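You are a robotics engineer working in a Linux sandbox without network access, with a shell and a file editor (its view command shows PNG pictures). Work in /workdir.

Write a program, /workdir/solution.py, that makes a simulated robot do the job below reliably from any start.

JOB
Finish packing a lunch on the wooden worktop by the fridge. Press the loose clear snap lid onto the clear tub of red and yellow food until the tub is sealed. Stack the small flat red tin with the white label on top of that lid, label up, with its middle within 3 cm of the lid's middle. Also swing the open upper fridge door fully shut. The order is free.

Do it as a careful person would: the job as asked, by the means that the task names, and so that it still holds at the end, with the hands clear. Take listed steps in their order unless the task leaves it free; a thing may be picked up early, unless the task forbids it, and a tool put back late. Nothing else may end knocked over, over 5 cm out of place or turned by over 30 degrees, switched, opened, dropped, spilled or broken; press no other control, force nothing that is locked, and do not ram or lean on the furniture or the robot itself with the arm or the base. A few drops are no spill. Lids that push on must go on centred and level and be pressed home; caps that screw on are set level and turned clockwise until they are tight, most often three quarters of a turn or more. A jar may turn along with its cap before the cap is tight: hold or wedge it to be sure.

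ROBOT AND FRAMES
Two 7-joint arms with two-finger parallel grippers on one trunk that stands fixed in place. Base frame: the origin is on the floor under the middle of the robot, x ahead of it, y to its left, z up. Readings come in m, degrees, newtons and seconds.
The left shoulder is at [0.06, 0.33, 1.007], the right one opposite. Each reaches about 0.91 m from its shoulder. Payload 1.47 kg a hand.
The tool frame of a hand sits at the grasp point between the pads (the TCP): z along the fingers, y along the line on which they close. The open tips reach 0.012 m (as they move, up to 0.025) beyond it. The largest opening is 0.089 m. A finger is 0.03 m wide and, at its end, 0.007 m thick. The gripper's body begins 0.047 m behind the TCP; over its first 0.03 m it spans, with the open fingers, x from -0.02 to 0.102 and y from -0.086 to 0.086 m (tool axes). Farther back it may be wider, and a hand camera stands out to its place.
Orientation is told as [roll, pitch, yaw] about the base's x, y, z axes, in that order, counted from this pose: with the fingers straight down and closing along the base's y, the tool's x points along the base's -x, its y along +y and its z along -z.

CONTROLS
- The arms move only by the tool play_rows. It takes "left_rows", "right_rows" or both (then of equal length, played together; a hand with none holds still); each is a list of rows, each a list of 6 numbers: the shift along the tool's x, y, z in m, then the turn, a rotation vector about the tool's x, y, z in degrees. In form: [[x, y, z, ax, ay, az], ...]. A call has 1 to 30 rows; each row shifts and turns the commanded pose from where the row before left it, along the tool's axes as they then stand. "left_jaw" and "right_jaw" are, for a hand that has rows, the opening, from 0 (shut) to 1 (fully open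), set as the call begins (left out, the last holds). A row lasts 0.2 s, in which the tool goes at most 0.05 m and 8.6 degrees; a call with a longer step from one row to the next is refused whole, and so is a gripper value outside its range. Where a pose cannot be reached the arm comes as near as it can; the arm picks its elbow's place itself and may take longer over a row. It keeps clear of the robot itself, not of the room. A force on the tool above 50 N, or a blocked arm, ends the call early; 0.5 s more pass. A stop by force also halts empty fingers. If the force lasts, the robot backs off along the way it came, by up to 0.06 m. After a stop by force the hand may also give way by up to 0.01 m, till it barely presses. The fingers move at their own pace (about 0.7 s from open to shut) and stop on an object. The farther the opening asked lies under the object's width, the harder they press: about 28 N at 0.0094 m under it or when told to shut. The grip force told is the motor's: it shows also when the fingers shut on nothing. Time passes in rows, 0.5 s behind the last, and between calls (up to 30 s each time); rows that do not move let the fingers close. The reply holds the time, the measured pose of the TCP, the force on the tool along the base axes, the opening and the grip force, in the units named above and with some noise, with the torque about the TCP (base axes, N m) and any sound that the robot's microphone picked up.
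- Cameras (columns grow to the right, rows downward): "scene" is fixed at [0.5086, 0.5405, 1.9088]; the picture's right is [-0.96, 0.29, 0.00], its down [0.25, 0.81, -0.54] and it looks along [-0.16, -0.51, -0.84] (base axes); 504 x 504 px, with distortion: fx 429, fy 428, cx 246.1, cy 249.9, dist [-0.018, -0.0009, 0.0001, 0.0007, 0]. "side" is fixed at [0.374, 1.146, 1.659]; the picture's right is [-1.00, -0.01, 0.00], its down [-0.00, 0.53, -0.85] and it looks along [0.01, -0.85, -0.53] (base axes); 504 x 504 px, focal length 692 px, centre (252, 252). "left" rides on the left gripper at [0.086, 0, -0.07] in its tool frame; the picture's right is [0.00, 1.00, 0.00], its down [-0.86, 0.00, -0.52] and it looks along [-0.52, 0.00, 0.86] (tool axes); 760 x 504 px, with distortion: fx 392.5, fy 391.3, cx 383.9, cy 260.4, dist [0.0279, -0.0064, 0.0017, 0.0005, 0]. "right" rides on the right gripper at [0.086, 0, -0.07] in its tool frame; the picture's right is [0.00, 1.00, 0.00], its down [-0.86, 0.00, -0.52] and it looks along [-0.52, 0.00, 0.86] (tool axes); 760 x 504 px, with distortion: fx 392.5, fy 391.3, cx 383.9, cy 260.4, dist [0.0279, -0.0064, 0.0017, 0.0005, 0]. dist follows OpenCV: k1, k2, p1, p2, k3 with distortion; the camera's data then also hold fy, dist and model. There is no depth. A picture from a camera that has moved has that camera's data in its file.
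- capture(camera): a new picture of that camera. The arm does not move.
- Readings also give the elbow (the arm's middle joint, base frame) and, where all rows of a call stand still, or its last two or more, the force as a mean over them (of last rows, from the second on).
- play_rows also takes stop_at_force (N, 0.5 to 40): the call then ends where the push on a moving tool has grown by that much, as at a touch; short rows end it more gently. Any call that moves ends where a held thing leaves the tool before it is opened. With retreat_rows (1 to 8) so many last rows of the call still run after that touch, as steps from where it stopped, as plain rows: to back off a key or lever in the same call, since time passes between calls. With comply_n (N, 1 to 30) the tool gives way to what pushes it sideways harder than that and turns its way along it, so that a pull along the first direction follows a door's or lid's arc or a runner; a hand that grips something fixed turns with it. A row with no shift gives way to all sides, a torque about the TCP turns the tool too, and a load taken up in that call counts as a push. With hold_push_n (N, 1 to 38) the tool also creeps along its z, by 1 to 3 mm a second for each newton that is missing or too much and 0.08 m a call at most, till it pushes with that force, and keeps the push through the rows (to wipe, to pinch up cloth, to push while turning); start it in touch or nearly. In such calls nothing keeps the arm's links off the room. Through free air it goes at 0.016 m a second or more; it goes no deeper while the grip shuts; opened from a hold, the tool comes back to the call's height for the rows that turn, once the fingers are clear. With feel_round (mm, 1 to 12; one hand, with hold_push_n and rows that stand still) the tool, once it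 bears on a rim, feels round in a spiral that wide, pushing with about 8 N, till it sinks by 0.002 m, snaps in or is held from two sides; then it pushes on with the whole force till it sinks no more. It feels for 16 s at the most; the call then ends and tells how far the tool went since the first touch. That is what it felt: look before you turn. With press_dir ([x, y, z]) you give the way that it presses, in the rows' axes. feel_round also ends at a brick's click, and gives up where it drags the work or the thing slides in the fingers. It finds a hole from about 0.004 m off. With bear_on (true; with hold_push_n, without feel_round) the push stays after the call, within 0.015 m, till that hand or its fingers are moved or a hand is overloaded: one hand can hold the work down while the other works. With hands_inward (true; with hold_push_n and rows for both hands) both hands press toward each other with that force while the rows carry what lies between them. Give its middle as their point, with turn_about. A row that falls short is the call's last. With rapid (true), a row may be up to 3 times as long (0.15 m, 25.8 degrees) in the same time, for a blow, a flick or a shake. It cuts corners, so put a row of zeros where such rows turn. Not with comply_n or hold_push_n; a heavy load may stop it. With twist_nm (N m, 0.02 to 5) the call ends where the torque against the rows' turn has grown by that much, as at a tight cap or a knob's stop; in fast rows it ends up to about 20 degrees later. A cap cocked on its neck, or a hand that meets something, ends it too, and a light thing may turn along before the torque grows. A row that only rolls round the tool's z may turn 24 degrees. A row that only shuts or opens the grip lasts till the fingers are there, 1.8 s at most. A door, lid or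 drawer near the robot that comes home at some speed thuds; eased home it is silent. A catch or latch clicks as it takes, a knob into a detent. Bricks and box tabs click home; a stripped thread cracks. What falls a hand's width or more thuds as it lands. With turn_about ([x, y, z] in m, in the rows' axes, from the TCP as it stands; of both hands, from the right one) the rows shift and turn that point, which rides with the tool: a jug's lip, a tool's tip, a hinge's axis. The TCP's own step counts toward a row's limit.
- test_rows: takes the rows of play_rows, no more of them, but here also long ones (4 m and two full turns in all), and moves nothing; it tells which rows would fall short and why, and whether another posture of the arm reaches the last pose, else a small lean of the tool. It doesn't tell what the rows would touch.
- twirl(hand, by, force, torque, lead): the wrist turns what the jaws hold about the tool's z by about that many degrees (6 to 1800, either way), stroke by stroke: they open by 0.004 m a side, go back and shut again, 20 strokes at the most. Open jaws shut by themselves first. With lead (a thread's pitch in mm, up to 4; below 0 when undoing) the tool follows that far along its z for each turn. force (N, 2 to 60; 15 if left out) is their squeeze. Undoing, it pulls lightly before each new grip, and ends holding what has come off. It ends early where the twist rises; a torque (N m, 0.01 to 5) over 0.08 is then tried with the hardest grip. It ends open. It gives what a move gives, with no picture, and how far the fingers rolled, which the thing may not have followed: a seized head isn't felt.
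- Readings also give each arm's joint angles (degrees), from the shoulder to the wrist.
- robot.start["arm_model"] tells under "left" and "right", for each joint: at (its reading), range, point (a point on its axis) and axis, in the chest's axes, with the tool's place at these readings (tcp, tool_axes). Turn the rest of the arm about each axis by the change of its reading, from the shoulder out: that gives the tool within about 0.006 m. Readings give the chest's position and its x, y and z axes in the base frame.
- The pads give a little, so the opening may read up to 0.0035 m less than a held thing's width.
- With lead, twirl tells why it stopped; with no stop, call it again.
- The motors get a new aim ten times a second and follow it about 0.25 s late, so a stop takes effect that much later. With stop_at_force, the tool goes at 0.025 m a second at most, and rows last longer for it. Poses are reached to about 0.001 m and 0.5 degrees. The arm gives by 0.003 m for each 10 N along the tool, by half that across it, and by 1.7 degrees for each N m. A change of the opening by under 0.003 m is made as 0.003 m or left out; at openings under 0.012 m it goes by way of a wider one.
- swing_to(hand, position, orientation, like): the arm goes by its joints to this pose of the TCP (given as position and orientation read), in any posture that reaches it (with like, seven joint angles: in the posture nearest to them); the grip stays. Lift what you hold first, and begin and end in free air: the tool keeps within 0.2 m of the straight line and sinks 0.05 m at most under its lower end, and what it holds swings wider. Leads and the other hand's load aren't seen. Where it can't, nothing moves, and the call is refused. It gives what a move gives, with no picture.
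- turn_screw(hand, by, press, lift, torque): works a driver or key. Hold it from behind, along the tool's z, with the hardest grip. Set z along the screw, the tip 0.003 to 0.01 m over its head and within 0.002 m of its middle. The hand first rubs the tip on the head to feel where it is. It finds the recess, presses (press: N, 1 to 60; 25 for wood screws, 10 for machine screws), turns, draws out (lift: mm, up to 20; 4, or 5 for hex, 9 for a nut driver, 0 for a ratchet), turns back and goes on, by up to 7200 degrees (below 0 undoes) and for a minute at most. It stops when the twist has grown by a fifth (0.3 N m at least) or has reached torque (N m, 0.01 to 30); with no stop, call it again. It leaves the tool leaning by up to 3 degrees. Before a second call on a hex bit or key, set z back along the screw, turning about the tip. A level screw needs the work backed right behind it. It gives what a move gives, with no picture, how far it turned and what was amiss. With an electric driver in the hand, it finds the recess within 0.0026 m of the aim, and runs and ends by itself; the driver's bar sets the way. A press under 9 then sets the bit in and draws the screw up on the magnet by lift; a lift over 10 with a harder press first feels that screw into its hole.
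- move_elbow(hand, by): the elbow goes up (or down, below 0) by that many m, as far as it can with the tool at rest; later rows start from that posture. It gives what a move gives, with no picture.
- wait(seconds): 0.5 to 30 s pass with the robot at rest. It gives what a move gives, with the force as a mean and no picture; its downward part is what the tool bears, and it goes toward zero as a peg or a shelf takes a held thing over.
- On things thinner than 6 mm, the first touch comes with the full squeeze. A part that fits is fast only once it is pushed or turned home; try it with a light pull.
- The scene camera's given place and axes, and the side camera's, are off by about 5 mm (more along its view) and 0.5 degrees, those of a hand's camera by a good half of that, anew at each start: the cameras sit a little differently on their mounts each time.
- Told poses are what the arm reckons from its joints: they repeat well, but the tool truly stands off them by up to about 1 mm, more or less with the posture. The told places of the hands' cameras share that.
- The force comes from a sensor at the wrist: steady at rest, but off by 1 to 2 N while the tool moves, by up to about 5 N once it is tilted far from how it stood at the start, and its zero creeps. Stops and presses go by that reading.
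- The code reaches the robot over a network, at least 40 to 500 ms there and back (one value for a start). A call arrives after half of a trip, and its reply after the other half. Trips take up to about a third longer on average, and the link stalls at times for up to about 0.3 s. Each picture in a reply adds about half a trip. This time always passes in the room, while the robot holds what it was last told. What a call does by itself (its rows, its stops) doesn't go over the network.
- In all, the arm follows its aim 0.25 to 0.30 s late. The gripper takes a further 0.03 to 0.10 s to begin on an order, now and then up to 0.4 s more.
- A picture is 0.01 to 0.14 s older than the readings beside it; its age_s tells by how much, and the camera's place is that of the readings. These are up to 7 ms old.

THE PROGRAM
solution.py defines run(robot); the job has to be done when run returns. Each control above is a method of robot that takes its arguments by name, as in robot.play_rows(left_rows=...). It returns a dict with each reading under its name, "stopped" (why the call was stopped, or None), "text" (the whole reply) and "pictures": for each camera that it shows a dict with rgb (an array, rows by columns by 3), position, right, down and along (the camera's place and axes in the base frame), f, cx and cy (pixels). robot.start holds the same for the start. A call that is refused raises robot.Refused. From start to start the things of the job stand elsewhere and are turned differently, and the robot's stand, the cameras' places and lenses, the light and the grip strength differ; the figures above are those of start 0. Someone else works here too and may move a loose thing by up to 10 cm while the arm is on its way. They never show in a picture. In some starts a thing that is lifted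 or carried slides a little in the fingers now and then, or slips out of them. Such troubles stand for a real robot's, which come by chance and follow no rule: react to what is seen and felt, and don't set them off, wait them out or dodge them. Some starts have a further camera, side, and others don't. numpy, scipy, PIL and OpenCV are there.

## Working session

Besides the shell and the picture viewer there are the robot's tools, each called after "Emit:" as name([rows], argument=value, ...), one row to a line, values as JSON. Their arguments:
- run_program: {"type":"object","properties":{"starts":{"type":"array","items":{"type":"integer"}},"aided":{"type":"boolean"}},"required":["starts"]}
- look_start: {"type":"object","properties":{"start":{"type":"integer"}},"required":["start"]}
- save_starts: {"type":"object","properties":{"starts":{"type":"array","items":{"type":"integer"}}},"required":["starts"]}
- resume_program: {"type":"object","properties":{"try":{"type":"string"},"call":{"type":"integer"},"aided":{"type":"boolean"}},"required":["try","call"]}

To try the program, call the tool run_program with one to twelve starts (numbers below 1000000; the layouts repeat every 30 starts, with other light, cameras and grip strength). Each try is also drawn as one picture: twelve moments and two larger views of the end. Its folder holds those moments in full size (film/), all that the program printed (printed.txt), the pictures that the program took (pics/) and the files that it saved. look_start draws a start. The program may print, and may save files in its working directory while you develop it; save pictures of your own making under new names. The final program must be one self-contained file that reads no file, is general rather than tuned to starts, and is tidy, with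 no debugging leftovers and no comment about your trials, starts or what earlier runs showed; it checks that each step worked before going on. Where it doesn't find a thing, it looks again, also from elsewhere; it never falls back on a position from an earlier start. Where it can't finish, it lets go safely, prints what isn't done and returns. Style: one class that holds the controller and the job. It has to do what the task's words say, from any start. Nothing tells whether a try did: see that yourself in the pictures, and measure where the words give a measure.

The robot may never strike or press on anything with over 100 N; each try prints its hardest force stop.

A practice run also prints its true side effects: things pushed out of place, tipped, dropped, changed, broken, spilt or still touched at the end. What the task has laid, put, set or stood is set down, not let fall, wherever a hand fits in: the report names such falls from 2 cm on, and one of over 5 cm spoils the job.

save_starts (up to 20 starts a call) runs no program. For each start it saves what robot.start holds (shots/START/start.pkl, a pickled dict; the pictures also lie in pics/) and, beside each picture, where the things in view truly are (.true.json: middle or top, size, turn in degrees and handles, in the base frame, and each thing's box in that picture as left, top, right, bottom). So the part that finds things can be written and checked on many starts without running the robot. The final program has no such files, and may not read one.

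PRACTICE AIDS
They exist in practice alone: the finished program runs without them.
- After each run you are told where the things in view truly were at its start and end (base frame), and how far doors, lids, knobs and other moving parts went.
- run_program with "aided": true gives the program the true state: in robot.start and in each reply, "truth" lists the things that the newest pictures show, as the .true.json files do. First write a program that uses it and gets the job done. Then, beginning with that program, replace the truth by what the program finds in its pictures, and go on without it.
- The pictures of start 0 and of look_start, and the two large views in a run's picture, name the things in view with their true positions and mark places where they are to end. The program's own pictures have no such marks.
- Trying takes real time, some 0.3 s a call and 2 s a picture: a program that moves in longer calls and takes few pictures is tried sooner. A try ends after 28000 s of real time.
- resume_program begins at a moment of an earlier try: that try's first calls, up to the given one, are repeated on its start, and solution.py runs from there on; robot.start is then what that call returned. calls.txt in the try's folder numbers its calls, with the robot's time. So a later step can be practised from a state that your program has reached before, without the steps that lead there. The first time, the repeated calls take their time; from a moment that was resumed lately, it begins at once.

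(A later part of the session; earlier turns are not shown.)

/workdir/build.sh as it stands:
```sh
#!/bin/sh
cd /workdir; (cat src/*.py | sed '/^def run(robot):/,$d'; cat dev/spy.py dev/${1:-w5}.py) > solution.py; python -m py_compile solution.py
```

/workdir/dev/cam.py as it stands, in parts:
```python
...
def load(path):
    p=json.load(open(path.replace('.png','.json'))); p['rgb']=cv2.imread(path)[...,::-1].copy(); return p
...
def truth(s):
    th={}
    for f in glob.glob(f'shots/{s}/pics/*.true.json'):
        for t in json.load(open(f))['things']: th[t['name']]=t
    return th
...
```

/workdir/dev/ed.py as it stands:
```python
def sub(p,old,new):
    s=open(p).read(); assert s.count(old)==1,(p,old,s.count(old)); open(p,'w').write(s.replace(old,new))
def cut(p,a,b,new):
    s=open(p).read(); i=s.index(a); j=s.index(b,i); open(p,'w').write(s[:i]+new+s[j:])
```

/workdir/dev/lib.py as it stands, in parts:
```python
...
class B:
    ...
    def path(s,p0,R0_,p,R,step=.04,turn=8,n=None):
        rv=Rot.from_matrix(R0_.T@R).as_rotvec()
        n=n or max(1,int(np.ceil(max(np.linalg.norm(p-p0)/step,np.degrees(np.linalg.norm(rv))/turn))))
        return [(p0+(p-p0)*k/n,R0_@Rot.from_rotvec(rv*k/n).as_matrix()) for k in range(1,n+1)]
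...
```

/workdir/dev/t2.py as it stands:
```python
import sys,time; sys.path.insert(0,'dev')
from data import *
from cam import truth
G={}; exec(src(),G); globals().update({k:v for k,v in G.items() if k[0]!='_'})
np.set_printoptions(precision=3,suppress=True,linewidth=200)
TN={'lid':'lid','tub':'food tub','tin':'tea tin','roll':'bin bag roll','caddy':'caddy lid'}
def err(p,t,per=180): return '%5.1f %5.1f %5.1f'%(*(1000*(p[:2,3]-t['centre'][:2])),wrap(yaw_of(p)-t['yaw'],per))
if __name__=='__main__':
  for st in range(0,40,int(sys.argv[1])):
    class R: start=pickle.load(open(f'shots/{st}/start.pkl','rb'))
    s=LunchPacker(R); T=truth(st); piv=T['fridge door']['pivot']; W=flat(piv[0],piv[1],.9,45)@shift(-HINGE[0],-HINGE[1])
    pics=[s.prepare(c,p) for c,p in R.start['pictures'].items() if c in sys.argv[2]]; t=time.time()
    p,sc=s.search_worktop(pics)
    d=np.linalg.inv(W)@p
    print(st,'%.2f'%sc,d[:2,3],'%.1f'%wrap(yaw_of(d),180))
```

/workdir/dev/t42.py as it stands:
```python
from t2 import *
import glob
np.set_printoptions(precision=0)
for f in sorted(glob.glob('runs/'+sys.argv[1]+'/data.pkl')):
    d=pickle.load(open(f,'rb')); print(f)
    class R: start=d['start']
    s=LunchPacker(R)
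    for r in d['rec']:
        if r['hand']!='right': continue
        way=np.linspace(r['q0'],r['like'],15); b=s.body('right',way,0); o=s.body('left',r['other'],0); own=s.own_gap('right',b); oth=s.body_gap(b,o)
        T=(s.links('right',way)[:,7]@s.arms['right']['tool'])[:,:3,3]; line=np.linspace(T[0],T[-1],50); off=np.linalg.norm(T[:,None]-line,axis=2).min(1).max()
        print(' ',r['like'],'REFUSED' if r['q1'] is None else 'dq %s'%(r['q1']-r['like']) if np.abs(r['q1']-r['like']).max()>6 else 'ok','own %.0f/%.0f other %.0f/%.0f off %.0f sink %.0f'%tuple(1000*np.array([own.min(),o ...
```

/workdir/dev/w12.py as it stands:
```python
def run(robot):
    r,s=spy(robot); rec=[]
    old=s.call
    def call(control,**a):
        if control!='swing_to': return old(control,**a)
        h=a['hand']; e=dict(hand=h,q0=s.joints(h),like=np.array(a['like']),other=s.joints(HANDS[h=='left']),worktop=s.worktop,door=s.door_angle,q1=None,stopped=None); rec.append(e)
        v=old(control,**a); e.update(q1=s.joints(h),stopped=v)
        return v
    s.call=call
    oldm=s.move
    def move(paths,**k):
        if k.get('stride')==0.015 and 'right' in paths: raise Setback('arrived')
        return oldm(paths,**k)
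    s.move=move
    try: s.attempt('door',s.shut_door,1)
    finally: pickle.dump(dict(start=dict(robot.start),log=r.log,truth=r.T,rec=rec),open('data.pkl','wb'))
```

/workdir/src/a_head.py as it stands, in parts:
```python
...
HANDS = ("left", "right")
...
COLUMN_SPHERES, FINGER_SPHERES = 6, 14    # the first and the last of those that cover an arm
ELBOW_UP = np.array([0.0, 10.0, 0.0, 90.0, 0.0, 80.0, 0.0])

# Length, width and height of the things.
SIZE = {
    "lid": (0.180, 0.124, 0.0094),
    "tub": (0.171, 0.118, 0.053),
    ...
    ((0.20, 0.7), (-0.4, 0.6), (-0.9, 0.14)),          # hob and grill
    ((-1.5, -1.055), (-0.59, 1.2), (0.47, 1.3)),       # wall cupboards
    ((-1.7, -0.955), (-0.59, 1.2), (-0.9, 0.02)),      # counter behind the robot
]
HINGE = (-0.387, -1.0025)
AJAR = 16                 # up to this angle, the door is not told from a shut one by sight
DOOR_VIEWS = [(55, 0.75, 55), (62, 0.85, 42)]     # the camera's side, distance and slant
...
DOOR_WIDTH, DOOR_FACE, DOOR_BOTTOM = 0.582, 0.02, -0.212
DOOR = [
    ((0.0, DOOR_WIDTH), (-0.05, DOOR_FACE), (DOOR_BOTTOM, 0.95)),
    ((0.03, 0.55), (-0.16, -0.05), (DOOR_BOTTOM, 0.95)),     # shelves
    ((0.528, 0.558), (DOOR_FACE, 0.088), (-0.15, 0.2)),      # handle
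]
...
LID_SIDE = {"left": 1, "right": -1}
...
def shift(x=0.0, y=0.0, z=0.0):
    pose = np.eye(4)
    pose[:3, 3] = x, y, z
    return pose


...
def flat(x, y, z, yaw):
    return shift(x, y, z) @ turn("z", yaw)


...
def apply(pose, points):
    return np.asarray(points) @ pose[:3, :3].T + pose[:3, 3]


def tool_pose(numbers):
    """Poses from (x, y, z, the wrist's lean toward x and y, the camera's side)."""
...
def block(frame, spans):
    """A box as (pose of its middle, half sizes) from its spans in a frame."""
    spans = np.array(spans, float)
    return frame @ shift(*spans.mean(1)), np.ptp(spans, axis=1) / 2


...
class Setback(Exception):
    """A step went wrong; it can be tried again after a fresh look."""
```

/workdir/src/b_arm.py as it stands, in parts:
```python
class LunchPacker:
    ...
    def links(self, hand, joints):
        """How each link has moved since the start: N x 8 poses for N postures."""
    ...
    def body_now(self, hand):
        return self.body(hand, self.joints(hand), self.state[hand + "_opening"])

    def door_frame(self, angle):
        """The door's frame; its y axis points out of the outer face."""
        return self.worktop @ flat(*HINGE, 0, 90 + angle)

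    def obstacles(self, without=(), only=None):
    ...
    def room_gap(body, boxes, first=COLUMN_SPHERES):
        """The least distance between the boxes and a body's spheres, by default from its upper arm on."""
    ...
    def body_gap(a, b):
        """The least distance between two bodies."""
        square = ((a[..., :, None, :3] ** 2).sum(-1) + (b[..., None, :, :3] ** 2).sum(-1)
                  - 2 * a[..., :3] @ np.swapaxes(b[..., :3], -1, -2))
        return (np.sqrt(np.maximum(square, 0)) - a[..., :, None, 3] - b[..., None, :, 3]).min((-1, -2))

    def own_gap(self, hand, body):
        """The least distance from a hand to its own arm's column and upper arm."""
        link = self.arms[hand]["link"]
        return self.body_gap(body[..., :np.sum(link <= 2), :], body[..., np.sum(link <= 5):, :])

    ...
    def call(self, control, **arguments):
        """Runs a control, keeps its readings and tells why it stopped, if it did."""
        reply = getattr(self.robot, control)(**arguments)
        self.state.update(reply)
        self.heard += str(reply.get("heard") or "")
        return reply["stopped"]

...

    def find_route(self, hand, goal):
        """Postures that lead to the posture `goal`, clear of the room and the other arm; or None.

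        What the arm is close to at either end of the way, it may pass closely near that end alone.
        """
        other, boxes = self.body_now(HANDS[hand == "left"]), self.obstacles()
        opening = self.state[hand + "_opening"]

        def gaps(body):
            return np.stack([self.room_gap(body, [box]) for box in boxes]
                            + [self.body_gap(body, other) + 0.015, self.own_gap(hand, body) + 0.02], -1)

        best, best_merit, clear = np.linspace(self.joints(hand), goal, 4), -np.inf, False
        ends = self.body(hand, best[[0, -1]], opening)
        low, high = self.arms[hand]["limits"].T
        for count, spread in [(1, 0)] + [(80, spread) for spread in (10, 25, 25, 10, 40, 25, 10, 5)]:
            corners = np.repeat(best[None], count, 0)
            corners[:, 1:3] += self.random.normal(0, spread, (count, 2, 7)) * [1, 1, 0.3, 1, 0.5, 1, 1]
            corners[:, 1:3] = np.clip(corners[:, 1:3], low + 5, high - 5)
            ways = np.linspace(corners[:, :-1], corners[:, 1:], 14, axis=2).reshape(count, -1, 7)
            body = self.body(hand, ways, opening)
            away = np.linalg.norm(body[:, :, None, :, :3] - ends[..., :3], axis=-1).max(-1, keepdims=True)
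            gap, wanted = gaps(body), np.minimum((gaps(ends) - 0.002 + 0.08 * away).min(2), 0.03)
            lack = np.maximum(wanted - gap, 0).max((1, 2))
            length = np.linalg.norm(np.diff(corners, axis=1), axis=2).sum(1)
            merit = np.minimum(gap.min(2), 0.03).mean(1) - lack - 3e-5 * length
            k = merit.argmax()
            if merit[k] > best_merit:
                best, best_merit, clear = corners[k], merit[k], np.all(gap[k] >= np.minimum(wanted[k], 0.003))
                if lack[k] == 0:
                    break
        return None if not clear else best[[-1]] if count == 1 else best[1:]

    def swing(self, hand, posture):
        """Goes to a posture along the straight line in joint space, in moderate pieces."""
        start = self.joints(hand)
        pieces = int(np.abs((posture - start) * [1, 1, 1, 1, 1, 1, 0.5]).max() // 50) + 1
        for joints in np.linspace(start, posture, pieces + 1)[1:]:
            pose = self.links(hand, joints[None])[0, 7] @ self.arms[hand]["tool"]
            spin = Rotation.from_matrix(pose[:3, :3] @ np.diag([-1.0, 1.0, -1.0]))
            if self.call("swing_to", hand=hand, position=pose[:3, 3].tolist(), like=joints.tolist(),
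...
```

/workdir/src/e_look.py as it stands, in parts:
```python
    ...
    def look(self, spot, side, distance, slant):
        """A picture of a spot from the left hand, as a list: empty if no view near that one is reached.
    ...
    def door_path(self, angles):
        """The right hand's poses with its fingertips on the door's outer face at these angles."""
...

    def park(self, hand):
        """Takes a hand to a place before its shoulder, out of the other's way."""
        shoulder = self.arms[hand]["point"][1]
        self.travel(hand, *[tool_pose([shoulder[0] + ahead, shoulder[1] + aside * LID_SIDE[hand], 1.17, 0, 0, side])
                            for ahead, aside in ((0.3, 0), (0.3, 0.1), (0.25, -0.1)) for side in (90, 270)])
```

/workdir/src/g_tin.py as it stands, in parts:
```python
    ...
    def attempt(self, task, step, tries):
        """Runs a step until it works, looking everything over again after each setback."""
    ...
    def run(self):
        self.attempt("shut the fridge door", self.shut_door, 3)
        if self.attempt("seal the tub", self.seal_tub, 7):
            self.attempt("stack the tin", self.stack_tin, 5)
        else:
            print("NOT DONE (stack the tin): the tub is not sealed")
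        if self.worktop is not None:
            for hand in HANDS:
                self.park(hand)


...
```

```bash
cd /workdir; python dev/t42.py '047*'
```

```text
runs/047_start121/data.pkl
  [-58.   0.  -1.  91.  15.  97. 115.] dq [ 10.  -0. -10.   0.   0.  -0.  -0.] own 301/311 other 276/278 off 1 sink 0 [ 340. -674. 1124.] 
  [-61.   2.   1.  69.  25.  80.  86.] dq [ 13.   1. -13.  -1.   1.   1.  -0.] own 311/347 other 276/279 off 15 sink 0 [ 412. -751. 1320.] 
  [-70.  16.   6.  77.  45.  99.  78.] ok own 337/337 other 276/283 off 10 sink 0 [ 440. -706. 1160.] 
runs/047_start123/data.pkl
  [ 67. -56. -26. 119.  26. 105. -93.] dq [-26.   9.   7.  -2.  10.  11. -16.] own 199/199 other 150/196 off 11 sink 3 [ 155. -174. 1255.] 
  [  3. -43. -18. 101.  36. 109. -96.] ok own 194/273 other 196/288 off 18 sink 0 [ 270. -285. 1342.] 
  [-35. -38. -17.  85.  36. 103. -83.] ok own 275/324 other 286/286 off 17 sink 0 [ 260. -447. 1437.] 
  [-73. -34. -16.  69.  36.  97. -71.] ok own 325/347 other 266/266 off 17 sink 0 [ 139. -544. 1535.] 
  [-72. -19.  -6.  85.  40.  98.   1.] ok own 325/325 other 272/297 off 16 sink 0 [ 280. -642. 1356.] 
  [-74.  -4.   4. 100.  46. 100.  72.] dq [ 6.  0. -6. -0. -0. -0.  0.] own 297/297 other 299/305 off 14 sink 0 [ 368. -634. 1160.] 
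runs/047_start135/data.pkl
  [  24.  -48.  -17.  111.   -6.  105. -116.] ok own 197/197 other 178/298 off 16 sink 0 [ 290. -359. 1229.] 
  [-14. -62. -11. 110.   1. 109. -92.] ok own 189/189 other 290/290 off 15 sink 0 [ 177. -418. 1273.] 
  [-35. -45. -11. 107.   6.  98. -21.] ok own 189/253 other 287/287 off 11 sink 0 [ 240. -507. 1273.] 
  [-57. -28. -11. 104.  13.  88.  48.] ok own 253/289 other 287/294 off 12 sink 0 [ 234. -652. 1239.] 
  [-74.  -3.   4.  99.  46. 100.  72.] ok own 289/299 other 294/306 off 5 sink 0 [ 371. -637. 1160.] 
runs/047_start184/data.pkl
  [ 52. -25. -13.  92.   3. 137. -73.] ok own 162/162 other 143/143 off 3 sink 0 [ 202. -224. 1244.] 
  [ 38. -20.  -0.  77.  18. 173.  -8.] REFUSED own 118/120 other 144/205 off 8 sink 0 [  80. -274. 1340.] 
  [ 55. -28.  -7.  87.   2. 143. -23.] ok own 147/147 other 135/141 off 2 sink 0 [ 157. -230. 1276.] 
  [  6. -46. -12.  91.   7. 135. -29.] ok own 147/173 other 142/303 off 16 sink 0 [ 153. -349. 1300.] 
  [-41. -63. -18.  95.  12. 126. -34.] dq [-26.   8.  -4.  -2.   9.   7. -22.] own 173/204 other 286/287 off 16 sink 0 [  59. -386. 1324.] 
  [-88. -81. -23.  98.  17. 117. -39.] dq [ 26.  36. -16. -21. -16.  30. -50.] own 190/223 other 181/181 off 9 sink 0 [  -3. -300. 1342.] STOP
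runs/047_start185/data.pkl
  [ 50. -27. -12.  98.   3. 135. -73.] ok own 157/157 other 141/141 off 4 sink 0 [ 203. -227. 1222.] 
  [ 37. -21.  -0.  81.  18. 173.  -8.] REFUSED own 109/114 other 142/201 off 9 sink 0 [  78. -277. 1333.] 
  [ 55. -29.  -7.  90.   2. 142. -22.] ok own 144/144 other 132/137 off 2 sink 0 [ 160. -230. 1263.] 
  [  6. -46. -12.  94.   7. 133. -28.] ok own 144/171 other 137/303 off 16 sink 0 [ 159. -350. 1290.] 
  [-41. -64. -18.  97.  12. 125. -33.] dq [-26.   8.  -3.  -2.   9.   7. -22.] own 172/197 other 286/287 off 16 sink 0 [  64. -391. 1317.] 
  [-88. -81. -24. 100.  16. 116. -38.] dq [ 27.  36. -13. -21. -12.  28. -44.] own 189/219 other 183/183 off 9 sink 0 [  -3. -307. 1339.] STOP
runs/047_start191/data.pkl
  [-76. -18.  33.  77.  36. 139. 133.] ok own 216/216 other 185/212 off 8 sink 0 [ 331. -345. 1287.] 
  [-67. -15.  19.  68.  56. 170. 121.] REFUSED own 167/167 other 205/219 off 12 sink 0 [ 198. -294. 1371.] 
  [-31. -56.  29.  49.  43. 133. 110.] REFUSED own 216/296 other 53/156 off 88 sink 0 [  17.   20. 1357.] 
```

```bash
cd /workdir; python - <<'P'
import sys; sys.path.insert(0,'dev')
from ed import *
s=open('src/b_arm.py').read(); i=s.index('    def find_route(self')
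open('src/b_arm.py','w').write(s[:i]+'''    def find_route(self, hand, goal):
        """Postures that lead to the posture `goal`, clear of the room and the other arm; or None.

        Two corners are varied at random, about the best so far and about the tucked-in arm.
        What the arm is close to at either end of the way, it may pass closely near that end alone.
        """
        other, boxes = self.body_now(HANDS[hand == "left"]), self.obstacles()
        opening = self.state[hand + "_opening"]

        def gaps(body):
            return np.stack([self.room_gap(body, [box]) for box in boxes]
                            + [self.body_gap(body, other) + 0.015, self.own_gap(hand, body) + 0.02], -1)

        best, best_merit, clear = np.linspace(self.joints(hand), goal, 4), -np.inf, False
        ends = self.body(hand, best[[0, -1]], opening)
        tucked = np.c_[best[[0, -1], 0] + best[[0, -1], 2], [TUCKED] * 2, best[1:3, 6]]
        for spread in (0, 10, 25, 25, 10, 40, 25, 10, 5):
            corners = np.repeat(best[None], 100 if spread else 1, 0)
            if spread:
                corners[70:, 1:3] = tucked
                noise = self.random.normal(0, spread, (100, 2, 7)) * [1, 1, 0.3, 1, 0.5, 1, 1]
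                corners[:, 1:3] = np.clip(corners[:, 1:3] + noise, *CORNER_RANGE)
            ways = np.linspace(corners[:, :-1], corners[:, 1:], 14, axis=2).reshape(len(corners), -1, 7)
            body = self.body(hand, ways, opening)
            away = np.linalg.norm(body[:, :, None, :, :3] - ends[..., :3], axis=-1).max(-1, keepdims=True)
            gap, wanted = gaps(body), np.minimum((gaps(ends) - 0.002 + 0.08 * away).min(2), 0.03)
            lack = np.maximum(wanted - gap, 0).max((1, 2))
            length = np.linalg.norm(np.diff(corners, axis=1), axis=2).sum(1)
            merit = np.minimum(gap.min(2), 0.03).mean(1) - lack - 3e-5 * length
            k = merit.argmax()
            if merit[k] > best_merit:
                best, best_merit, clear = corners[k], merit[k], np.all(gap[k] >= np.minimum(wanted[k], 0.003))
                if lack[k] == 0:
                    break
        return None if not clear else best[1:] if spread else [goal]

    def swing(self, hand, joints):
        """Goes to a posture nearby; tells why the arm stopped, if it did."""
        pose = self.links(hand, joints[None])[0, 7] @ self.arms[hand]["tool"]
        spin = Rotation.from_matrix(pose[:3, :3] @ np.diag([-1.0, 1.0, -1.0]))
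        return self.call("swing_to", hand=hand, position=pose[:3, 3].tolist(), like=joints.tolist(),
                         orientation=spin.as_euler("xyz", degrees=True).tolist())

    def take_route(self, hand, route):
        """Goes along straight lines in joint space, in moderate pieces; tells whether the arm kept to them."""
        way = [self.joints(hand)]
        for corner in route:
            pieces = int(np.abs((corner - way[-1]) * [1, 1, 1, 1, 1, 1, 0.5]).max() // 50) + 1
            way.extend(np.linspace(way[-1], corner, pieces + 1)[1:])
        for before, joints in zip(way, way[1:]):
            if np.abs(self.body(hand, before, 0) - self.body(hand, self.joints(hand), 0)).max() > 0.025:
                return False
            try:
                stopped = self.swing(hand, joints)
            except self.robot.Refused:
                return False
            if stopped:
                self.swing(hand, before)
                raise Setback(f"the {hand} arm met something on its way")
        return True

    def travel(self, hand, *goals):
        """Goes through free air to the first of the poses that can be reached; tells whether it did."""
        postures, able = self.postures(hand, np.array(goals)[:, None])
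        for goal in postures[able, 0]:
            body = self.body(hand, goal, self.state[hand + "_opening"])
            if self.room_gap(body, self.obstacles()) < 0 or self.own_gap(hand, body) < -0.015:
                continue
            for _ in range(3):
                route = self.find_route(hand, goal)
                if route is None:
                    break
                if self.take_route(hand, route):
                    return True
        return False
''')
sub('src/a_head.py','''ELBOW_UP = np.array([0.0, 10.0, 0.0, 90.0, 0.0, 80.0, 0.0])
''','''ELBOW_UP = np.array([0.0, 10.0, 0.0, 90.0, 0.0, 80.0, 0.0])
TUCKED = (-33, 0, 95, 0, 118)             # the five middle joints, with the hand close to the shoulder
# The joint angles at which a route may turn a corner; beyond them, the robot may choose another posture.
CORNER_RANGE = (-150, -42, -45, 25, -70, 20, -160), (150, 80, 45, 150, 70, 140, 160)
''')
sub('src/a_head.py','''    ((-1.5, -1.055), (-0.59, 1.2), (0.47, 1.3)),       # wall cupboards
    ((-1.7, -0.955), (-0.59, 1.2), (-0.9, 0.02)),      # counter behind the robot
''','''    ((-1.7, -0.955), (-0.59, 1.2), (-0.9, 0.02)),      # counter behind the robot
    ((-1.7, -1.055), (-0.59, 1.2), (0.0, 1.3)),        # what stands on it and hangs over it
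''')
sub('src/g_tin.py','''        if self.worktop is not None:
            for hand in HANDS:
                self.park(hand)
''','''        self.attempt("take the hands clear", lambda: self.park(*HANDS), 2)
''')
cut('src/e_look.py','    def park(self','@@@' ,'') if False else None
P
grep -n -A6 'def park' src/*.py
cat > dev/t43.py <<'P'
# door approach on many starts, offline
from t2 import *
import glob
np.set_printoptions(precision=0)
S={}
for f in glob.glob('shots/*/start.pkl'): S[int(f.split('/')[1])]=f
for f in sorted(glob.glob('runs/0[2-9]*/data.pkl')):
    st=int(f.split('start')[1].split('/')[0])
    if f.split('/')[1][:3] in('028','029','035','038','041','042','044','046'): S[st]=f
lo,hi=int(sys.argv[1]),int(sys.argv[2]); PIV={}
for st in range(30): PIV[st]=truth(st)['fridge door']['pivot']
for st,f in sorted(S.items()):
    if not lo<=st<=hi: continue
    d=pickle.load(open(f,'rb'))
    class R: start=d.get('start',d)
    s=LunchPacker(R); piv=PIV[st%30]; s.worktop=flat(piv[0],piv[1],.9,45)@shift(-HINGE[0],-HINGE[1]); s.state['left_opening']=s.state['right_opening']=0
    R0=[]
    def tr(hand,route): R0.append(np.r_[[s.joints(hand)],route]); s.state[hand+'_joint angles']=route[-1]; return True
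    s.take_route=tr; s.capture=lambda c:None; s.set_jaw=lambda *a:None
    s.look(apply(s.worktop,[-.035,-.01,0]),0,.4,4); s.look(apply(s.door_frame(25),[DOOR_WIDTH,0,DOOR_BOTTOM+.06]),*DOOR_VIEWS[0])
    s.door_angle=35.; path=s.door_path(np.r_[np.linspace(40,5,10),-1.5]); t=time.time(); ok=s.travel('right',path[0]); t=time.time()-t
    if not ok: print(st,'NONE'); continue
    c=R0[-1]; body=s.body('right',np.linspace(c[:-1],c[1:],30,axis=1).reshape(-1,7),0)
    gp=[s.room_gap(body,[block(s.door_frame(35),sp)]) for sp in DOOR]+[s.room_gap(body,s.obstacles(only='furniture')),s.body_gap(body,s.body_now('left'))]
    print(st,'L%d %.1fs'%(st%30,t),' '.join('%4.0f'%(1000*x.min()) for x in gp),'(%.0f %.0f)'%(1000*gp[0][0],1000*gp[1][0]),*c[:-1],flush=True)
P
python dev/t43.py 0 999 > /tmp/o.txt; wc -l /tmp/o.txt; awk '{m=$4; for(i=5;i<=8;i++) if($i<m)m=$i; if(m<27||$3+0>1.2||/NONE/)print}' /tmp/o.txt
```

```text
src/e_look.py:190:    def park(self, hand):
src/e_look.py-191-        """Takes a hand to a place before its shoulder, out of the other's way."""
src/e_look.py-192-        shoulder = self.arms[hand]["point"][1]
src/e_look.py-193-        self.travel(hand, *[tool_pose([shoulder[0] + ahead, shoulder[1] + aside * LID_SIDE[hand], 1.17, 0, 0, side])
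src/e_look.py-194-                            for ahead, aside in ((0.3, 0), (0.3, 0.1), (0.25, -0.1)) for side in (90, 270)])
93 /tmp/o.txt
1 L1 1.6s   39  103   33   35  283 (60 103) [-80. -13.  18.  98.   4.  94. 118.] [-78.  -0.  13.  95.  16.  94. 103.] [-77.   8.  11.  80.  38.  97.  82.]
2 L2 0.2s   22   69   33   37  279 (22 69) [-38. -11. -14.  93.  -3.  98. 127.] [-63. -20.  -6. 102.  12.  88. 118.] [-74.  -8.   0.  68.  31.  93.  93.]
11 L11 0.2s   35    6   33   25  179 (116 6) [-78. -22.  48.  97.  16.  98. 150.] [-21. -42.  -0. 110.   4. 114. 123.] [-82. -31.  -5.  85.   6. 118.  97.]
15 L15 0.2s    2   49   33   39  283 (2 49) [-46. -31.  -1. 111.  -1. 100. 133.] [-62. -28.  -6.  87.  -2. 105. 101.] [-64. -30.  -3. 100.   8. 105.  93.]
17 L17 0.3s   11   58   33   35  280 (11 58) [-50. -14.  -3. 105.  -1.  89. 127.] [-71. -22.   1. 110.  14.  82. 118.] [-78.  -8.   4.  72.  32.  90.  93.]
20 L20 0.2s   39   24   33   34  101 (73 24) [  93.  -58.  -44.  103.  -42.  118. -137.] [ 58. -42.  -0. 110.   4. 114. -69.] [-80. -31.  -5.  85.   6. 118.   1.]
21 L21 0.2s   14   61   33   35  280 (14 61) [-49. -14.  -4. 103.  -1.  90. 126.] [-70. -21.   0. 109.  14.  82. 118.] [-77.  -8.   4.  72.  32.  90.  93.]
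25 L25 0.3s   14   63   33   37  279 (14 63) [-38. -12. -14.  97.  -3.  95. 128.] [-63. -21.  -6. 105.  12.  86. 119.] [-74.  -8.   1.  70.  31.  92.  94.]
26 L26 0.2s   22   74   33   38  279 (22 74) [-26. -15. -24. 102.  -6.  91. 130.] [-55. -22. -13. 108.  10.  83. 120.] [-70.  -9.  -3.  72.  30.  91.  94.]
31 L1 1.7s   39  101   33   39  280 (60 107) [-64. -12.   5.  96.   1.  96. 121.] [-67.   7.   4.  87.  13.  97.  94.] [-73.   1.   7.  83.  30.  94.  94.]
36 L6 0.2s   19   64   33   36  280 (19 64) [-49. -12.  -5.  96.  -1.  95. 126.] [-70. -20.  -0. 104.  14.  86. 118.] [-77.  -8.   3.  70.  32.  92.  93.]
39 L9 0.2s   24   69   33   35  280 (24 69) [-48. -12.  -7.  98.  -2.  94. 125.] [-69. -21.  -1. 105.  13.  85. 117.] [-77.  -8.   3.  70.  32.  92.  93.]
122 L2 0.2s   22   62   32   39  287 (22 62) [-65. -10.   8.  91.   2.  99. 123.] [-76. -15.   7.  84.  12. 107. 110.] [-74.   7.  10.  79.  28. 109.  98.]
126 L6 0.8s   19   61   33   35  284 (19 61) [-60. -11.   4.  93.   1.  98. 124.] [-86. -16.   6.  90.  13. 118. 101.] [-85. -12.   9.  85.  29. 110.  78.]
127 L7 0.2s   17   66   33   37  279 (17 66) [-40. -13. -13.  98.  -3.  95. 128.] [-64. -21.  -5. 105.  12.  85. 119.] [-74.  -8.   1.  70.  31.  92.  93.]
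129 L9 0.2s   25   69   31   39  280 (25 69) [-46. -10.  -8.  88.  -1. 102. 125.] [-63. -14.  -3.  82.  10. 109. 112.] [-68.   8.   5.  78.  27. 109.  99.]
130 L10 0.2s    1   53   33   37  280 (1 53) [-46. -10.  -6.  90.  -1. 100. 128.] [-68. -19.  -1. 100.  14.  89. 119.] [-76.  -7.   3.  68.  32.  93.  94.]
133 L13 0.2s   26   67   33   39  285 (26 67) [-61.  -7.   4.  81.   0. 106. 123.] [-73. -13.   5.  77.  12. 112. 111.] [-72.   8.   9.  76.  28. 111.  98.]
136 L16 0.2s   -9   48   33   32  279 (-9 48) [-40. -14. -10. 104.  -2.  90. 131.] [-63.  -7.  -7. 106.  13.  97. 109.] [-68.  -2.   0.  88.  32. 103.  95.]
137 L17 0.2s   11   62   33   37  279 (11 62) [-37. -13. -14.  97.  -3.  95. 129.] [-62. -21.  -6. 105.  12.  86. 119.] [-73.  -8.   1.  70.  31.  92.  94.]
140 L20 0.2s   25   70   33   36  279 (25 70) [-43. -13. -11. 101.  -2.  92. 126.] [-66. -21.  -4. 107.  13.  84. 118.] [-75.  -8.   1.  71.  31.  91.  93.]
141 L21 0.2s   15   61   33   39  280 (15 61) [-45.  -6.  -8.  79.  -1. 107. 126.] [-62. -12.  -3.  76.  11. 113. 113.] [-67.   9.   5.  75.  27. 111.  99.]
143 L23 0.2s   35    8   33   39  165 (113 8) [-79. -28.  45. 101.  20.  99. 145.] [-25. -42.  -0. 110.   4. 114. 120.] [-82. -31.  -5.  85.   6. 118.  96.]
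145 L25 0.2s   13   63   33   37  279 (13 63) [-38. -12. -14.  97.  -3.  95. 128.] [-63. -21.  -6. 105.  12.  86. 119.] [-74.  -8.   1.  70.  31.  92.  94.]
148 L28 0.2s    8   56   33   39  280 (8 56) [-46.  -8.  -7.  83.  -1. 105. 127.] [-63. -13.  -3.  79.  11. 111. 113.] [-67.   8.   5.  77.  27. 110.  99.]
156 L6 0.2s   19   71   33   38  279 (19 71) [-25. -13. -25.  95.  -5.  96. 130.] [-54. -21. -13. 104.  11.  87. 120.] [-69.  -8.  -3.  69.  30.  92.  94.]
170 L20 0.3s   23   64   33   33  277 (23 64) [-65. -12.   8.  98.   2.  94. 123.] [-81. -21.   8. 105.  15.  85. 115.] [-83.  -8.   8.  70.  33.  92.  92.]
173 L23 0.2s   35  -33   33   39  206 (67 -33) [-59. -19.  29. 104.   9.  92. 149.] [-21. -42.  -0. 110.   4. 114. 122.] [-82. -31.  -5.  85.   6. 118.  97.]
175 L25 0.2s   14   61   33   36  280 (14 61) [-50. -13.  -4.  99.  -1.  93. 126.] [-70. -21.   0. 106.  14.  84. 118.] [-77.  -8.   4.  71.  32.  91.  93.]
182 L2 0.3s   29   67   33   10  134 (131 77) [  85.  -38.  -47.  105.  -27.  102. -142.] [ 25. -42.  -2. 111.  -1. 108. -76.] [-72. -30.  -2.  86.  -1. 123.  10.]
186 L6 0.2s   18   60   33   39  287 (18 60) [-65.  -7.   9.  82.   1. 106. 124.] [-76. -13.   8.  78.  12. 112. 111.] [-74.   8.  10.  76.  28. 111.  98.]
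187 L7 0.2s   16   64   33   36  279 (16 64) [-42. -14. -10. 104.  -2.  90. 128.] [-66. -22.  -4. 109.  13.  82. 119.] [-75.  -8.   2.  72.  31.  90.  93.]
189 L9 0.2s   25   68   33   39  279 (25 68) [-44.  -6. -11.  79.  -1. 107. 125.] [-61. -12.  -5.  76.  11. 113. 112.] [-67.   9.   4.  75.  27. 111.  99.]
191 L11 0.2s   35  -15   33   39  186 (86 -15) [-86. -21.  48.  86.  16. 108. 145.] [-29. -42.  -0. 110.   4. 114. 120.] [-82. -31.  -5.  85.   6. 118.  96.]
```

```bash
cd /workdir; python - <<'P'
import sys; sys.path.insert(0,'dev')
from ed import *
s=open('src/e_look.py').read(); i=s.index('    def park(self')
open('src/e_look.py','w').write(s[:i]+'''    def park(self, *hands):
        """Takes hands to places before their shoulders, out of each other's way."""
        for hand in hands:
            x, y, _ = self.arms[hand]["point"][1]
            self.travel(hand, *[tool_pose([x + ahead, y + aside * LID_SIDE[hand], 1.17, 0, 0, side])
                                for ahead, aside in ((0.3, 0), (0.3, 0.1), (0.25, -0.1)) for side in (90, 270)])
''')
cut('dev/w12.py','    oldm=s.move','    try: s.attempt','')
P
./build.sh w12
```

```text
(no output)
```

Emit:
run_program(starts=[184,185,191,182,20,173,213,214,215,225,221,233], aided=true)

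```text
start 184: the program ran to its end; ended at 54 s after 25 calls; force stops 0; side effects: none; picture: runs/048_start184/film.png
truly, at the start (base frame, m): fridge door middle [0.634, -0.587, 1.262], turned to 35.0 degrees (shut 0.0, open 112.0); food tub middle [0.46, 0.239, 0.927], turned 124.0 degrees; tea tin middle [0.607, 0.129, 0.913], turned -45.0 degrees; lid middle [0.297, 0.368, 0.905], turned 45.0 degrees
truly, at the end (base frame, m): fridge door middle [0.72, -0.436, 1.262], turned to 0.0 degrees (shut 0.0, open 112.0); food tub middle [0.46, 0.239, 0.927], turned 124.0 degrees; tea tin middle [0.607, 0.129, 0.913], turned -45.0 degrees; lid middle [0.297, 0.368, 0.905], turned 45.0 degrees
truly, parts that move: fridge door turns from 0 (shut) to 112 (open) degrees: 35 at the start, -0 to 35 on the way, 0 at the end; utensil unit top drawer slides from 0 (shut) to 384 (open) mm: 0 at the start, 0 to 0 on the way, 0 at the end; tea cupboard door turns from 0 (shut) to 88 (open) degrees: 0 at the start, 0 to 0 on the way, 0 at the end

start 185: the program ran to its end; ended at 54 s after 25 calls; force stops 0; side effects: none; picture: runs/048_start185/film.png
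truly, at the start (base frame, m): fridge door middle [0.634, -0.587, 1.262], turned to 35.0 degrees (shut 0.0, open 112.0); food tub middle [0.461, 0.25, 0.927], turned 101.0 degrees; tea tin middle [0.653, 0.213, 0.913], turned -47.0 degrees; lid middle [0.297, 0.368, 0.905], turned 45.0 degrees; bin bag roll middle [0.633, 0.392, 0.922], turned 135.0 degrees
truly, at the end (base frame, m): fridge door middle [0.72, -0.436, 1.262], turned to 0.0 degrees (shut 0.0, open 112.0); food tub middle [0.461, 0.25, 0.927], turned 101.0 degrees; tea tin middle [0.653, 0.213, 0.913], turned -47.0 degrees; lid middle [0.297, 0.368, 0.905], turned 45.0 degrees
truly, parts that move: fridge door turns from 0 (shut) to 112 (open) degrees: 35 at the start, -0 to 35 on the way, 0 at the end; utensil unit top drawer slides from 0 (shut) to 384 (open) mm: 0 at the start, 0 to 0 on the way, 0 at the end; tea cupboard door turns from 0 (shut) to 88 (open) degrees: 0 at the start, 0 to 0 on the way, 0 at the end

start 191: the program ran to its end; ended at 54 s after 26 calls; force stops 0; side effects: none; picture: runs/048_start191/film.png
truly, at the start (base frame, m): fridge door middle [0.669, -0.693, 1.262], turned to 35.0 degrees (shut 0.0, open 112.0); food tub middle [0.525, 0.124, 0.927], turned -150.0 degrees; tea tin middle [0.635, -0.068, 0.913], turned 8.0 degrees; lid middle [0.332, 0.262, 0.905], turned 45.0 degrees
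truly, at the end (base frame, m): fridge door middle [0.755, -0.542, 1.262], turned to 0.0 degrees (shut 0.0, open 112.0); food tub middle [0.525, 0.124, 0.927], turned -150.0 degrees; tea tin middle [0.635, -0.068, 0.913], turned 8.0 degrees; lid middle [0.332, 0.262, 0.905], turned 45.0 degrees
truly, parts that move: fridge door turns from 0 (shut) to 112 (open) degrees: 35 at the start, -0 to 35 on the way, 0 at the end

start 182: the program ran to its end; ended at 60 s after 25 calls; force stops 0; side effects: none; picture: runs/048_start182/film.png
truly, at the start (base frame, m): fridge door middle [0.669, -0.622, 1.262], turned to 35.0 degrees (shut 0.0, open 112.0); food tub middle [0.5, 0.21, 0.927], turned 167.0 degrees; tea tin middle [0.567, 0.015, 0.913], turned -165.0 degrees; lid middle [0.332, 0.332, 0.905], turned 45.0 degrees
truly, at the end (base frame, m): fridge door middle [0.755, -0.471, 1.262], turned to 0.0 degrees (shut 0.0, open 112.0); food tub middle [0.5, 0.21, 0.927], turned 167.0 degrees; tea tin middle [0.567, 0.015, 0.913], turned -165.0 degrees; lid middle [0.332, 0.332, 0.905], turned 45.0 degrees
truly, parts that move: fridge door turns from 0 (shut) to 112 (open) degrees: 35 at the start, -0 to 35 on the way, 0 at the end; kettle lid turns from 0 (shut) to 82 (open) degrees: -0 at the start, -0 to -0 on the way, -0 at the end

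start 20: the program ran to its end; ended at 58 s after 26 calls; force stops 0; side effects: none; picture: runs/048_start20/film.png
truly, at the start (base frame, m): fridge door middle [0.669, -0.622, 1.262], turned to 35.0 degrees (shut 0.0, open 112.0); food tub middle [0.542, 0.167, 0.927], turned 37.0 degrees; tea tin middle [0.678, 0.035, 0.913], turned -138.0 degrees; lid middle [0.332, 0.332, 0.905], turned 45.0 degrees; caddy lid middle [0.76, 0.216, 0.968], turned 45.0 degrees; bin bag roll middle [0.633, 0.357, 0.922], turned 135.0 degrees; tea bag caddy middle [0.76, 0.216, 0.931], turned 45.0 degrees
truly, at the end (base frame, m): fridge door middle [0.755, -0.471, 1.262], turned to 0.0 degrees (shut 0.0, open 112.0); food tub middle [0.542, 0.167, 0.927], turned 37.0 degrees; tea tin middle [0.678, 0.035, 0.913], turned -138.0 degrees; lid middle [0.332, 0.332, 0.905], turned 45.0 degrees
truly, parts that move: fridge door turns from 0 (shut) to 112 (open) degrees: 35 at the start, -0 to 35 on the way, 0 at the end

start 173: the program ran to its end; ended at 56 s after 25 calls; force stops 0; side effects: none; picture: runs/048_start173/film.png
truly, at the start (base frame, m): fridge door middle [0.669, -0.693, 1.262], turned to 35.0 degrees (shut 0.0, open 112.0); food tub middle [0.491, 0.152, 0.927], turned -9.0 degrees; tea tin middle [0.579, -0.053, 0.913], turned -51.0 degrees; lid middle [0.332, 0.262, 0.905], turned 45.0 degrees
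truly, at the end (base frame, m): fridge door middle [0.755, -0.542, 1.262], turned to 0.0 degrees (shut 0.0, open 112.0); food tub middle [0.491, 0.152, 0.927], turned -9.0 degrees; tea tin middle [0.579, -0.053, 0.913], turned -51.0 degrees; lid middle [0.332, 0.262, 0.905], turned 45.0 degrees
truly, parts that move: fridge door turns from 0 (shut) to 112 (open) degrees: 35 at the start, -0 to 35 on the way, 0 at the end; utensil unit top drawer slides from 0 (shut) to 384 (open) mm: 0 at the start, 0 to 0 on the way, 0 at the end; kettle lid turns from 0 (shut) to 82 (open) degrees: -0 at the start, -0 to -0 on the way, -0 at the end

start 213: the program crashed; ended at 4 s after 1 calls; force stops 0; side effects: none; picture: runs/048_start213/film.png
truly, at the start (base frame, m): fridge door middle [0.634, -0.587, 1.262], turned to 35.0 degrees (shut 0.0, open 112.0); food tub middle [0.473, 0.319, 0.927], turned -136.0 degrees; tea tin middle [0.588, 0.229, 0.913], turned 178.0 degrees; lid middle [0.297, 0.368, 0.905], turned 45.0 degrees; caddy lid middle [0.697, 0.279, 0.968], turned 45.0 degrees; tea bag caddy middle [0.697, 0.279, 0.931], turned 45.0 degrees; bin bag roll middle [0.569, 0.421, 0.922], turned 135.0 degrees
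truly, at the end (base frame, m): fridge door middle [0.634, -0.587, 1.262], turned to 35.0 degrees (shut 0.0, open 112.0); food tub middle [0.473, 0.319, 0.927], turned -136.0 degrees; tea tin middle [0.588, 0.229, 0.913], turned 178.0 degrees; lid middle [0.297, 0.368, 0.905], turned 45.0 degrees; caddy lid middle [0.697, 0.279, 0.968], turned 45.0 degrees; tea bag caddy middle [0.697, 0.279, 0.931], turned 45.0 degrees; bin bag roll middle [0.569, 0.421, 0.922], turned 135.0 degrees
truly, parts that move: fridge door turns from 0 (shut) to 112 (open) degrees: 35 at the start, 35 to 35 on the way, 35 at the end
Traceback (most recent call last):
  File "solution.py", line 1464, in run
    try: s.attempt('door',s.shut_door,1)
         ~~~~~~~~~^^^^^^^^^^^^^^^^^^^^^^
  File "solution.py", line 1396, in attempt
    step()
    ~~~~^^
  File "solution.py", line 934, in shut_door
    path = self.door_path(np.r_[np.linspace(self.door_angle + 5, 5, 10), -1.5])
  File "solution.py", line 926, in door_path
    for path, body in zip(paths[able], self.body("right", postures[able], 0)[:, :, :-FINGER_SPHERES]):
                                       ~~~~~~~~~^^^^^^^^^^^^^^^^^^^^^^^^^^^^
  File "solution.py", line 334, in body
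    return np.dstack([centre, radius]).reshape(postures.shape[:-1] + (-1, 4))
           ~~~~~~~~~~~~~~~~~~~~~~~~~~~~~~~~~~~^^^^^^^^^^^^^^^^^^^^^^^^^^^^^^^
ValueError: cannot reshape array of size 0 into shape (0,11,newaxis,4)

start 214: the program ran to its end; ended at 63 s after 25 calls; force stops 0; side effects: none; picture: runs/048_start214/film.png
truly, at the start (base frame, m): fridge door middle [0.634, -0.587, 1.262], turned to 35.0 degrees (shut 0.0, open 112.0); food tub middle [0.46, 0.239, 0.927], turned 124.0 degrees; tea tin middle [0.607, 0.129, 0.913], turned -45.0 degrees; lid middle [0.297, 0.368, 0.905], turned 45.0 degrees; caddy lid middle [0.713, 0.203, 0.968], turned 45.0 degrees; bin bag roll middle [0.586, 0.345, 0.922], turned 135.0 degrees; tea bag caddy middle [0.713, 0.203, 0.931], turned 45.0 degrees
truly, at the end (base frame, m): fridge door middle [0.72, -0.436, 1.262], turned to 0.0 degrees (shut 0.0, open 112.0); food tub middle [0.46, 0.239, 0.927], turned 124.0 degrees; tea tin middle [0.607, 0.129, 0.913], turned -45.0 degrees; lid middle [0.297, 0.368, 0.905], turned 45.0 degrees
truly, parts that move: fridge door turns from 0 (shut) to 112 (open) degrees: 35 at the start, -0 to 35 on the way, 0 at the end

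start 215: the program ran to its end; ended at 54 s after 25 calls; force stops 0; side effects: none; picture: runs/048_start215/film.png
truly, at the start (base frame, m): fridge door middle [0.634, -0.587, 1.262], turned to 35.0 degrees (shut 0.0, open 112.0); food tub middle [0.461, 0.25, 0.927], turned 101.0 degrees; tea tin middle [0.653, 0.213, 0.913], turned -47.0 degrees; lid middle [0.297, 0.368, 0.905], turned 45.0 degrees
truly, at the end (base frame, m): fridge door middle [0.72, -0.436, 1.262], turned to 0.0 degrees (shut 0.0, open 112.0); food tub middle [0.461, 0.25, 0.927], turned 101.0 degrees; tea tin middle [0.653, 0.213, 0.913], turned -47.0 degrees; lid middle [0.297, 0.368, 0.905], turned 45.0 degrees
truly, parts that move: fridge door turns from 0 (shut) to 112 (open) degrees: 35 at the start, -0 to 35 on the way, 0 at the end

start 225: the program ran to its end; ended at 55 s after 25 calls; force stops 0; side effects: none; picture: runs/048_start225/film.png
truly, at the start (base frame, m): fridge door middle [0.634, -0.587, 1.262], turned to 35.0 degrees (shut 0.0, open 112.0); food tub middle [0.444, 0.318, 0.927], turned -138.0 degrees; tea tin middle [0.612, 0.112, 0.913], turned -134.0 degrees; lid middle [0.297, 0.368, 0.905], turned 45.0 degrees; caddy lid middle [0.692, 0.284, 0.968], turned 45.0 degrees; tea bag caddy middle [0.692, 0.284, 0.931], turned 45.0 degrees
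truly, at the end (base frame, m): fridge door middle [0.72, -0.436, 1.262], turned to 0.0 degrees (shut 0.0, open 112.0); food tub middle [0.444, 0.318, 0.927], turned -138.0 degrees; tea tin middle [0.612, 0.112, 0.913], turned -134.0 degrees; lid middle [0.297, 0.368, 0.905], turned 45.0 degrees
truly, parts that move: fridge door turns from 0 (shut) to 112 (open) degrees: 35 at the start, -0 to 35 on the way, 0 at the end; utensil unit top drawer slides from 0 (shut) to 384 (open) mm: 0 at the start, 0 to 0 on the way, 0 at the end

start 221: the program ran to its end; ended at 58 s after 24 calls; force stops 0; side effects: none; picture: runs/048_start221/film.png
truly, at the start (base frame, m): fridge door middle [0.669, -0.693, 1.262], turned to 35.0 degrees (shut 0.0, open 112.0); food tub middle [0.525, 0.124, 0.927], turned -150.0 degrees; tea tin middle [0.635, -0.068, 0.913], turned 8.0 degrees; lid middle [0.332, 0.262, 0.905], turned 45.0 degrees
truly, at the end (base frame, m): fridge door middle [0.755, -0.542, 1.262], turned to 0.0 degrees (shut 0.0, open 112.0); food tub middle [0.525, 0.124, 0.927], turned -150.0 degrees; tea tin middle [0.635, -0.068, 0.913], turned 8.0 degrees; lid middle [0.332, 0.262, 0.905], turned 45.0 degrees
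truly, parts that move: fridge door turns from 0 (shut) to 112 (open) degrees: 35 at the start, -0 to 35 on the way, 0 at the end; utensil unit top drawer slides from 0 (shut) to 384 (open) mm: 0 at the start, 0 to 0 on the way, 0 at the end; kettle lid turns from 0 (shut) to 82 (open) degrees: -0 at the start, -0 to -0 on the way, -0 at the end

start 233: the program ran to its end; ended at 51 s after 23 calls; force stops 0; side effects: none; picture: runs/048_start233/film.png
truly, at the start (base frame, m): fridge door middle [0.669, -0.693, 1.262], turned to 35.0 degrees (shut 0.0, open 112.0); food tub middle [0.491, 0.152, 0.927], turned -9.0 degrees; tea tin middle [0.579, -0.053, 0.913], turned -51.0 degrees; lid middle [0.332, 0.262, 0.905], turned 45.0 degrees
truly, at the end (base frame, m): fridge door middle [0.755, -0.542, 1.262], turned to 0.0 degrees (shut 0.0, open 112.0); food tub middle [0.491, 0.152, 0.927], turned -9.0 degrees; tea tin middle [0.579, -0.053, 0.913], turned -51.0 degrees; lid middle [0.332, 0.262, 0.905], turned 45.0 degrees
truly, parts that move: fridge door turns from 0 (shut) to 112 (open) degrees: 35 at the start, -0 to 35 on the way, 0 at the end
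```

```bash
cd /workdir; cat runs/048_start213/log.txt | cut -c1-200; python dev/t42.py '048*' | grep -v ' ok ' | grep -B1 'dq\|REF' | cut -c1-150; python - <<'P'
import sys; sys.path.insert(0,'dev')
from t2 import *
d=pickle.load(open('runs/048_start213/data.pkl','rb'))['start']; print({k:d[k] for k in d if 'left' in k})
cv2.imwrite('/tmp/m.png',np.hstack([d['pictures'][c]['rgb'] for c in d['pictures']])[...,::-1]); print(list(d['pictures']))
P
```

```text
   # search worktop [0.644 0.328 0.9  ] 135.2 score 0.38
1 t4 attempt>survey>look>set_jaw>move play_rows  l [0.3784, 0.1001, 1.1642] F[0.0, 0.1, 0.0] o0.0000   
   # see_door None
{'left_position': [0.3785, 0.1, 1.1642], 'left_orientation': [-0.1, 0.0, 0.0], 'left_contact_force': [0.0, 0.0, 0.0], 'left_wrist_torque': [0.0, 0.0, 0.0], 'left_opening': 0.0888, 'left_grasp_force': 0.0, 'left_joint angles': [38.6, -13.6, -2.3, 98.7, -0.5, 94.9, -143.7], 'left_elbow': [0.0469, 0.343, 1.304]}
['scene', 'right', 'left', 'side']
```

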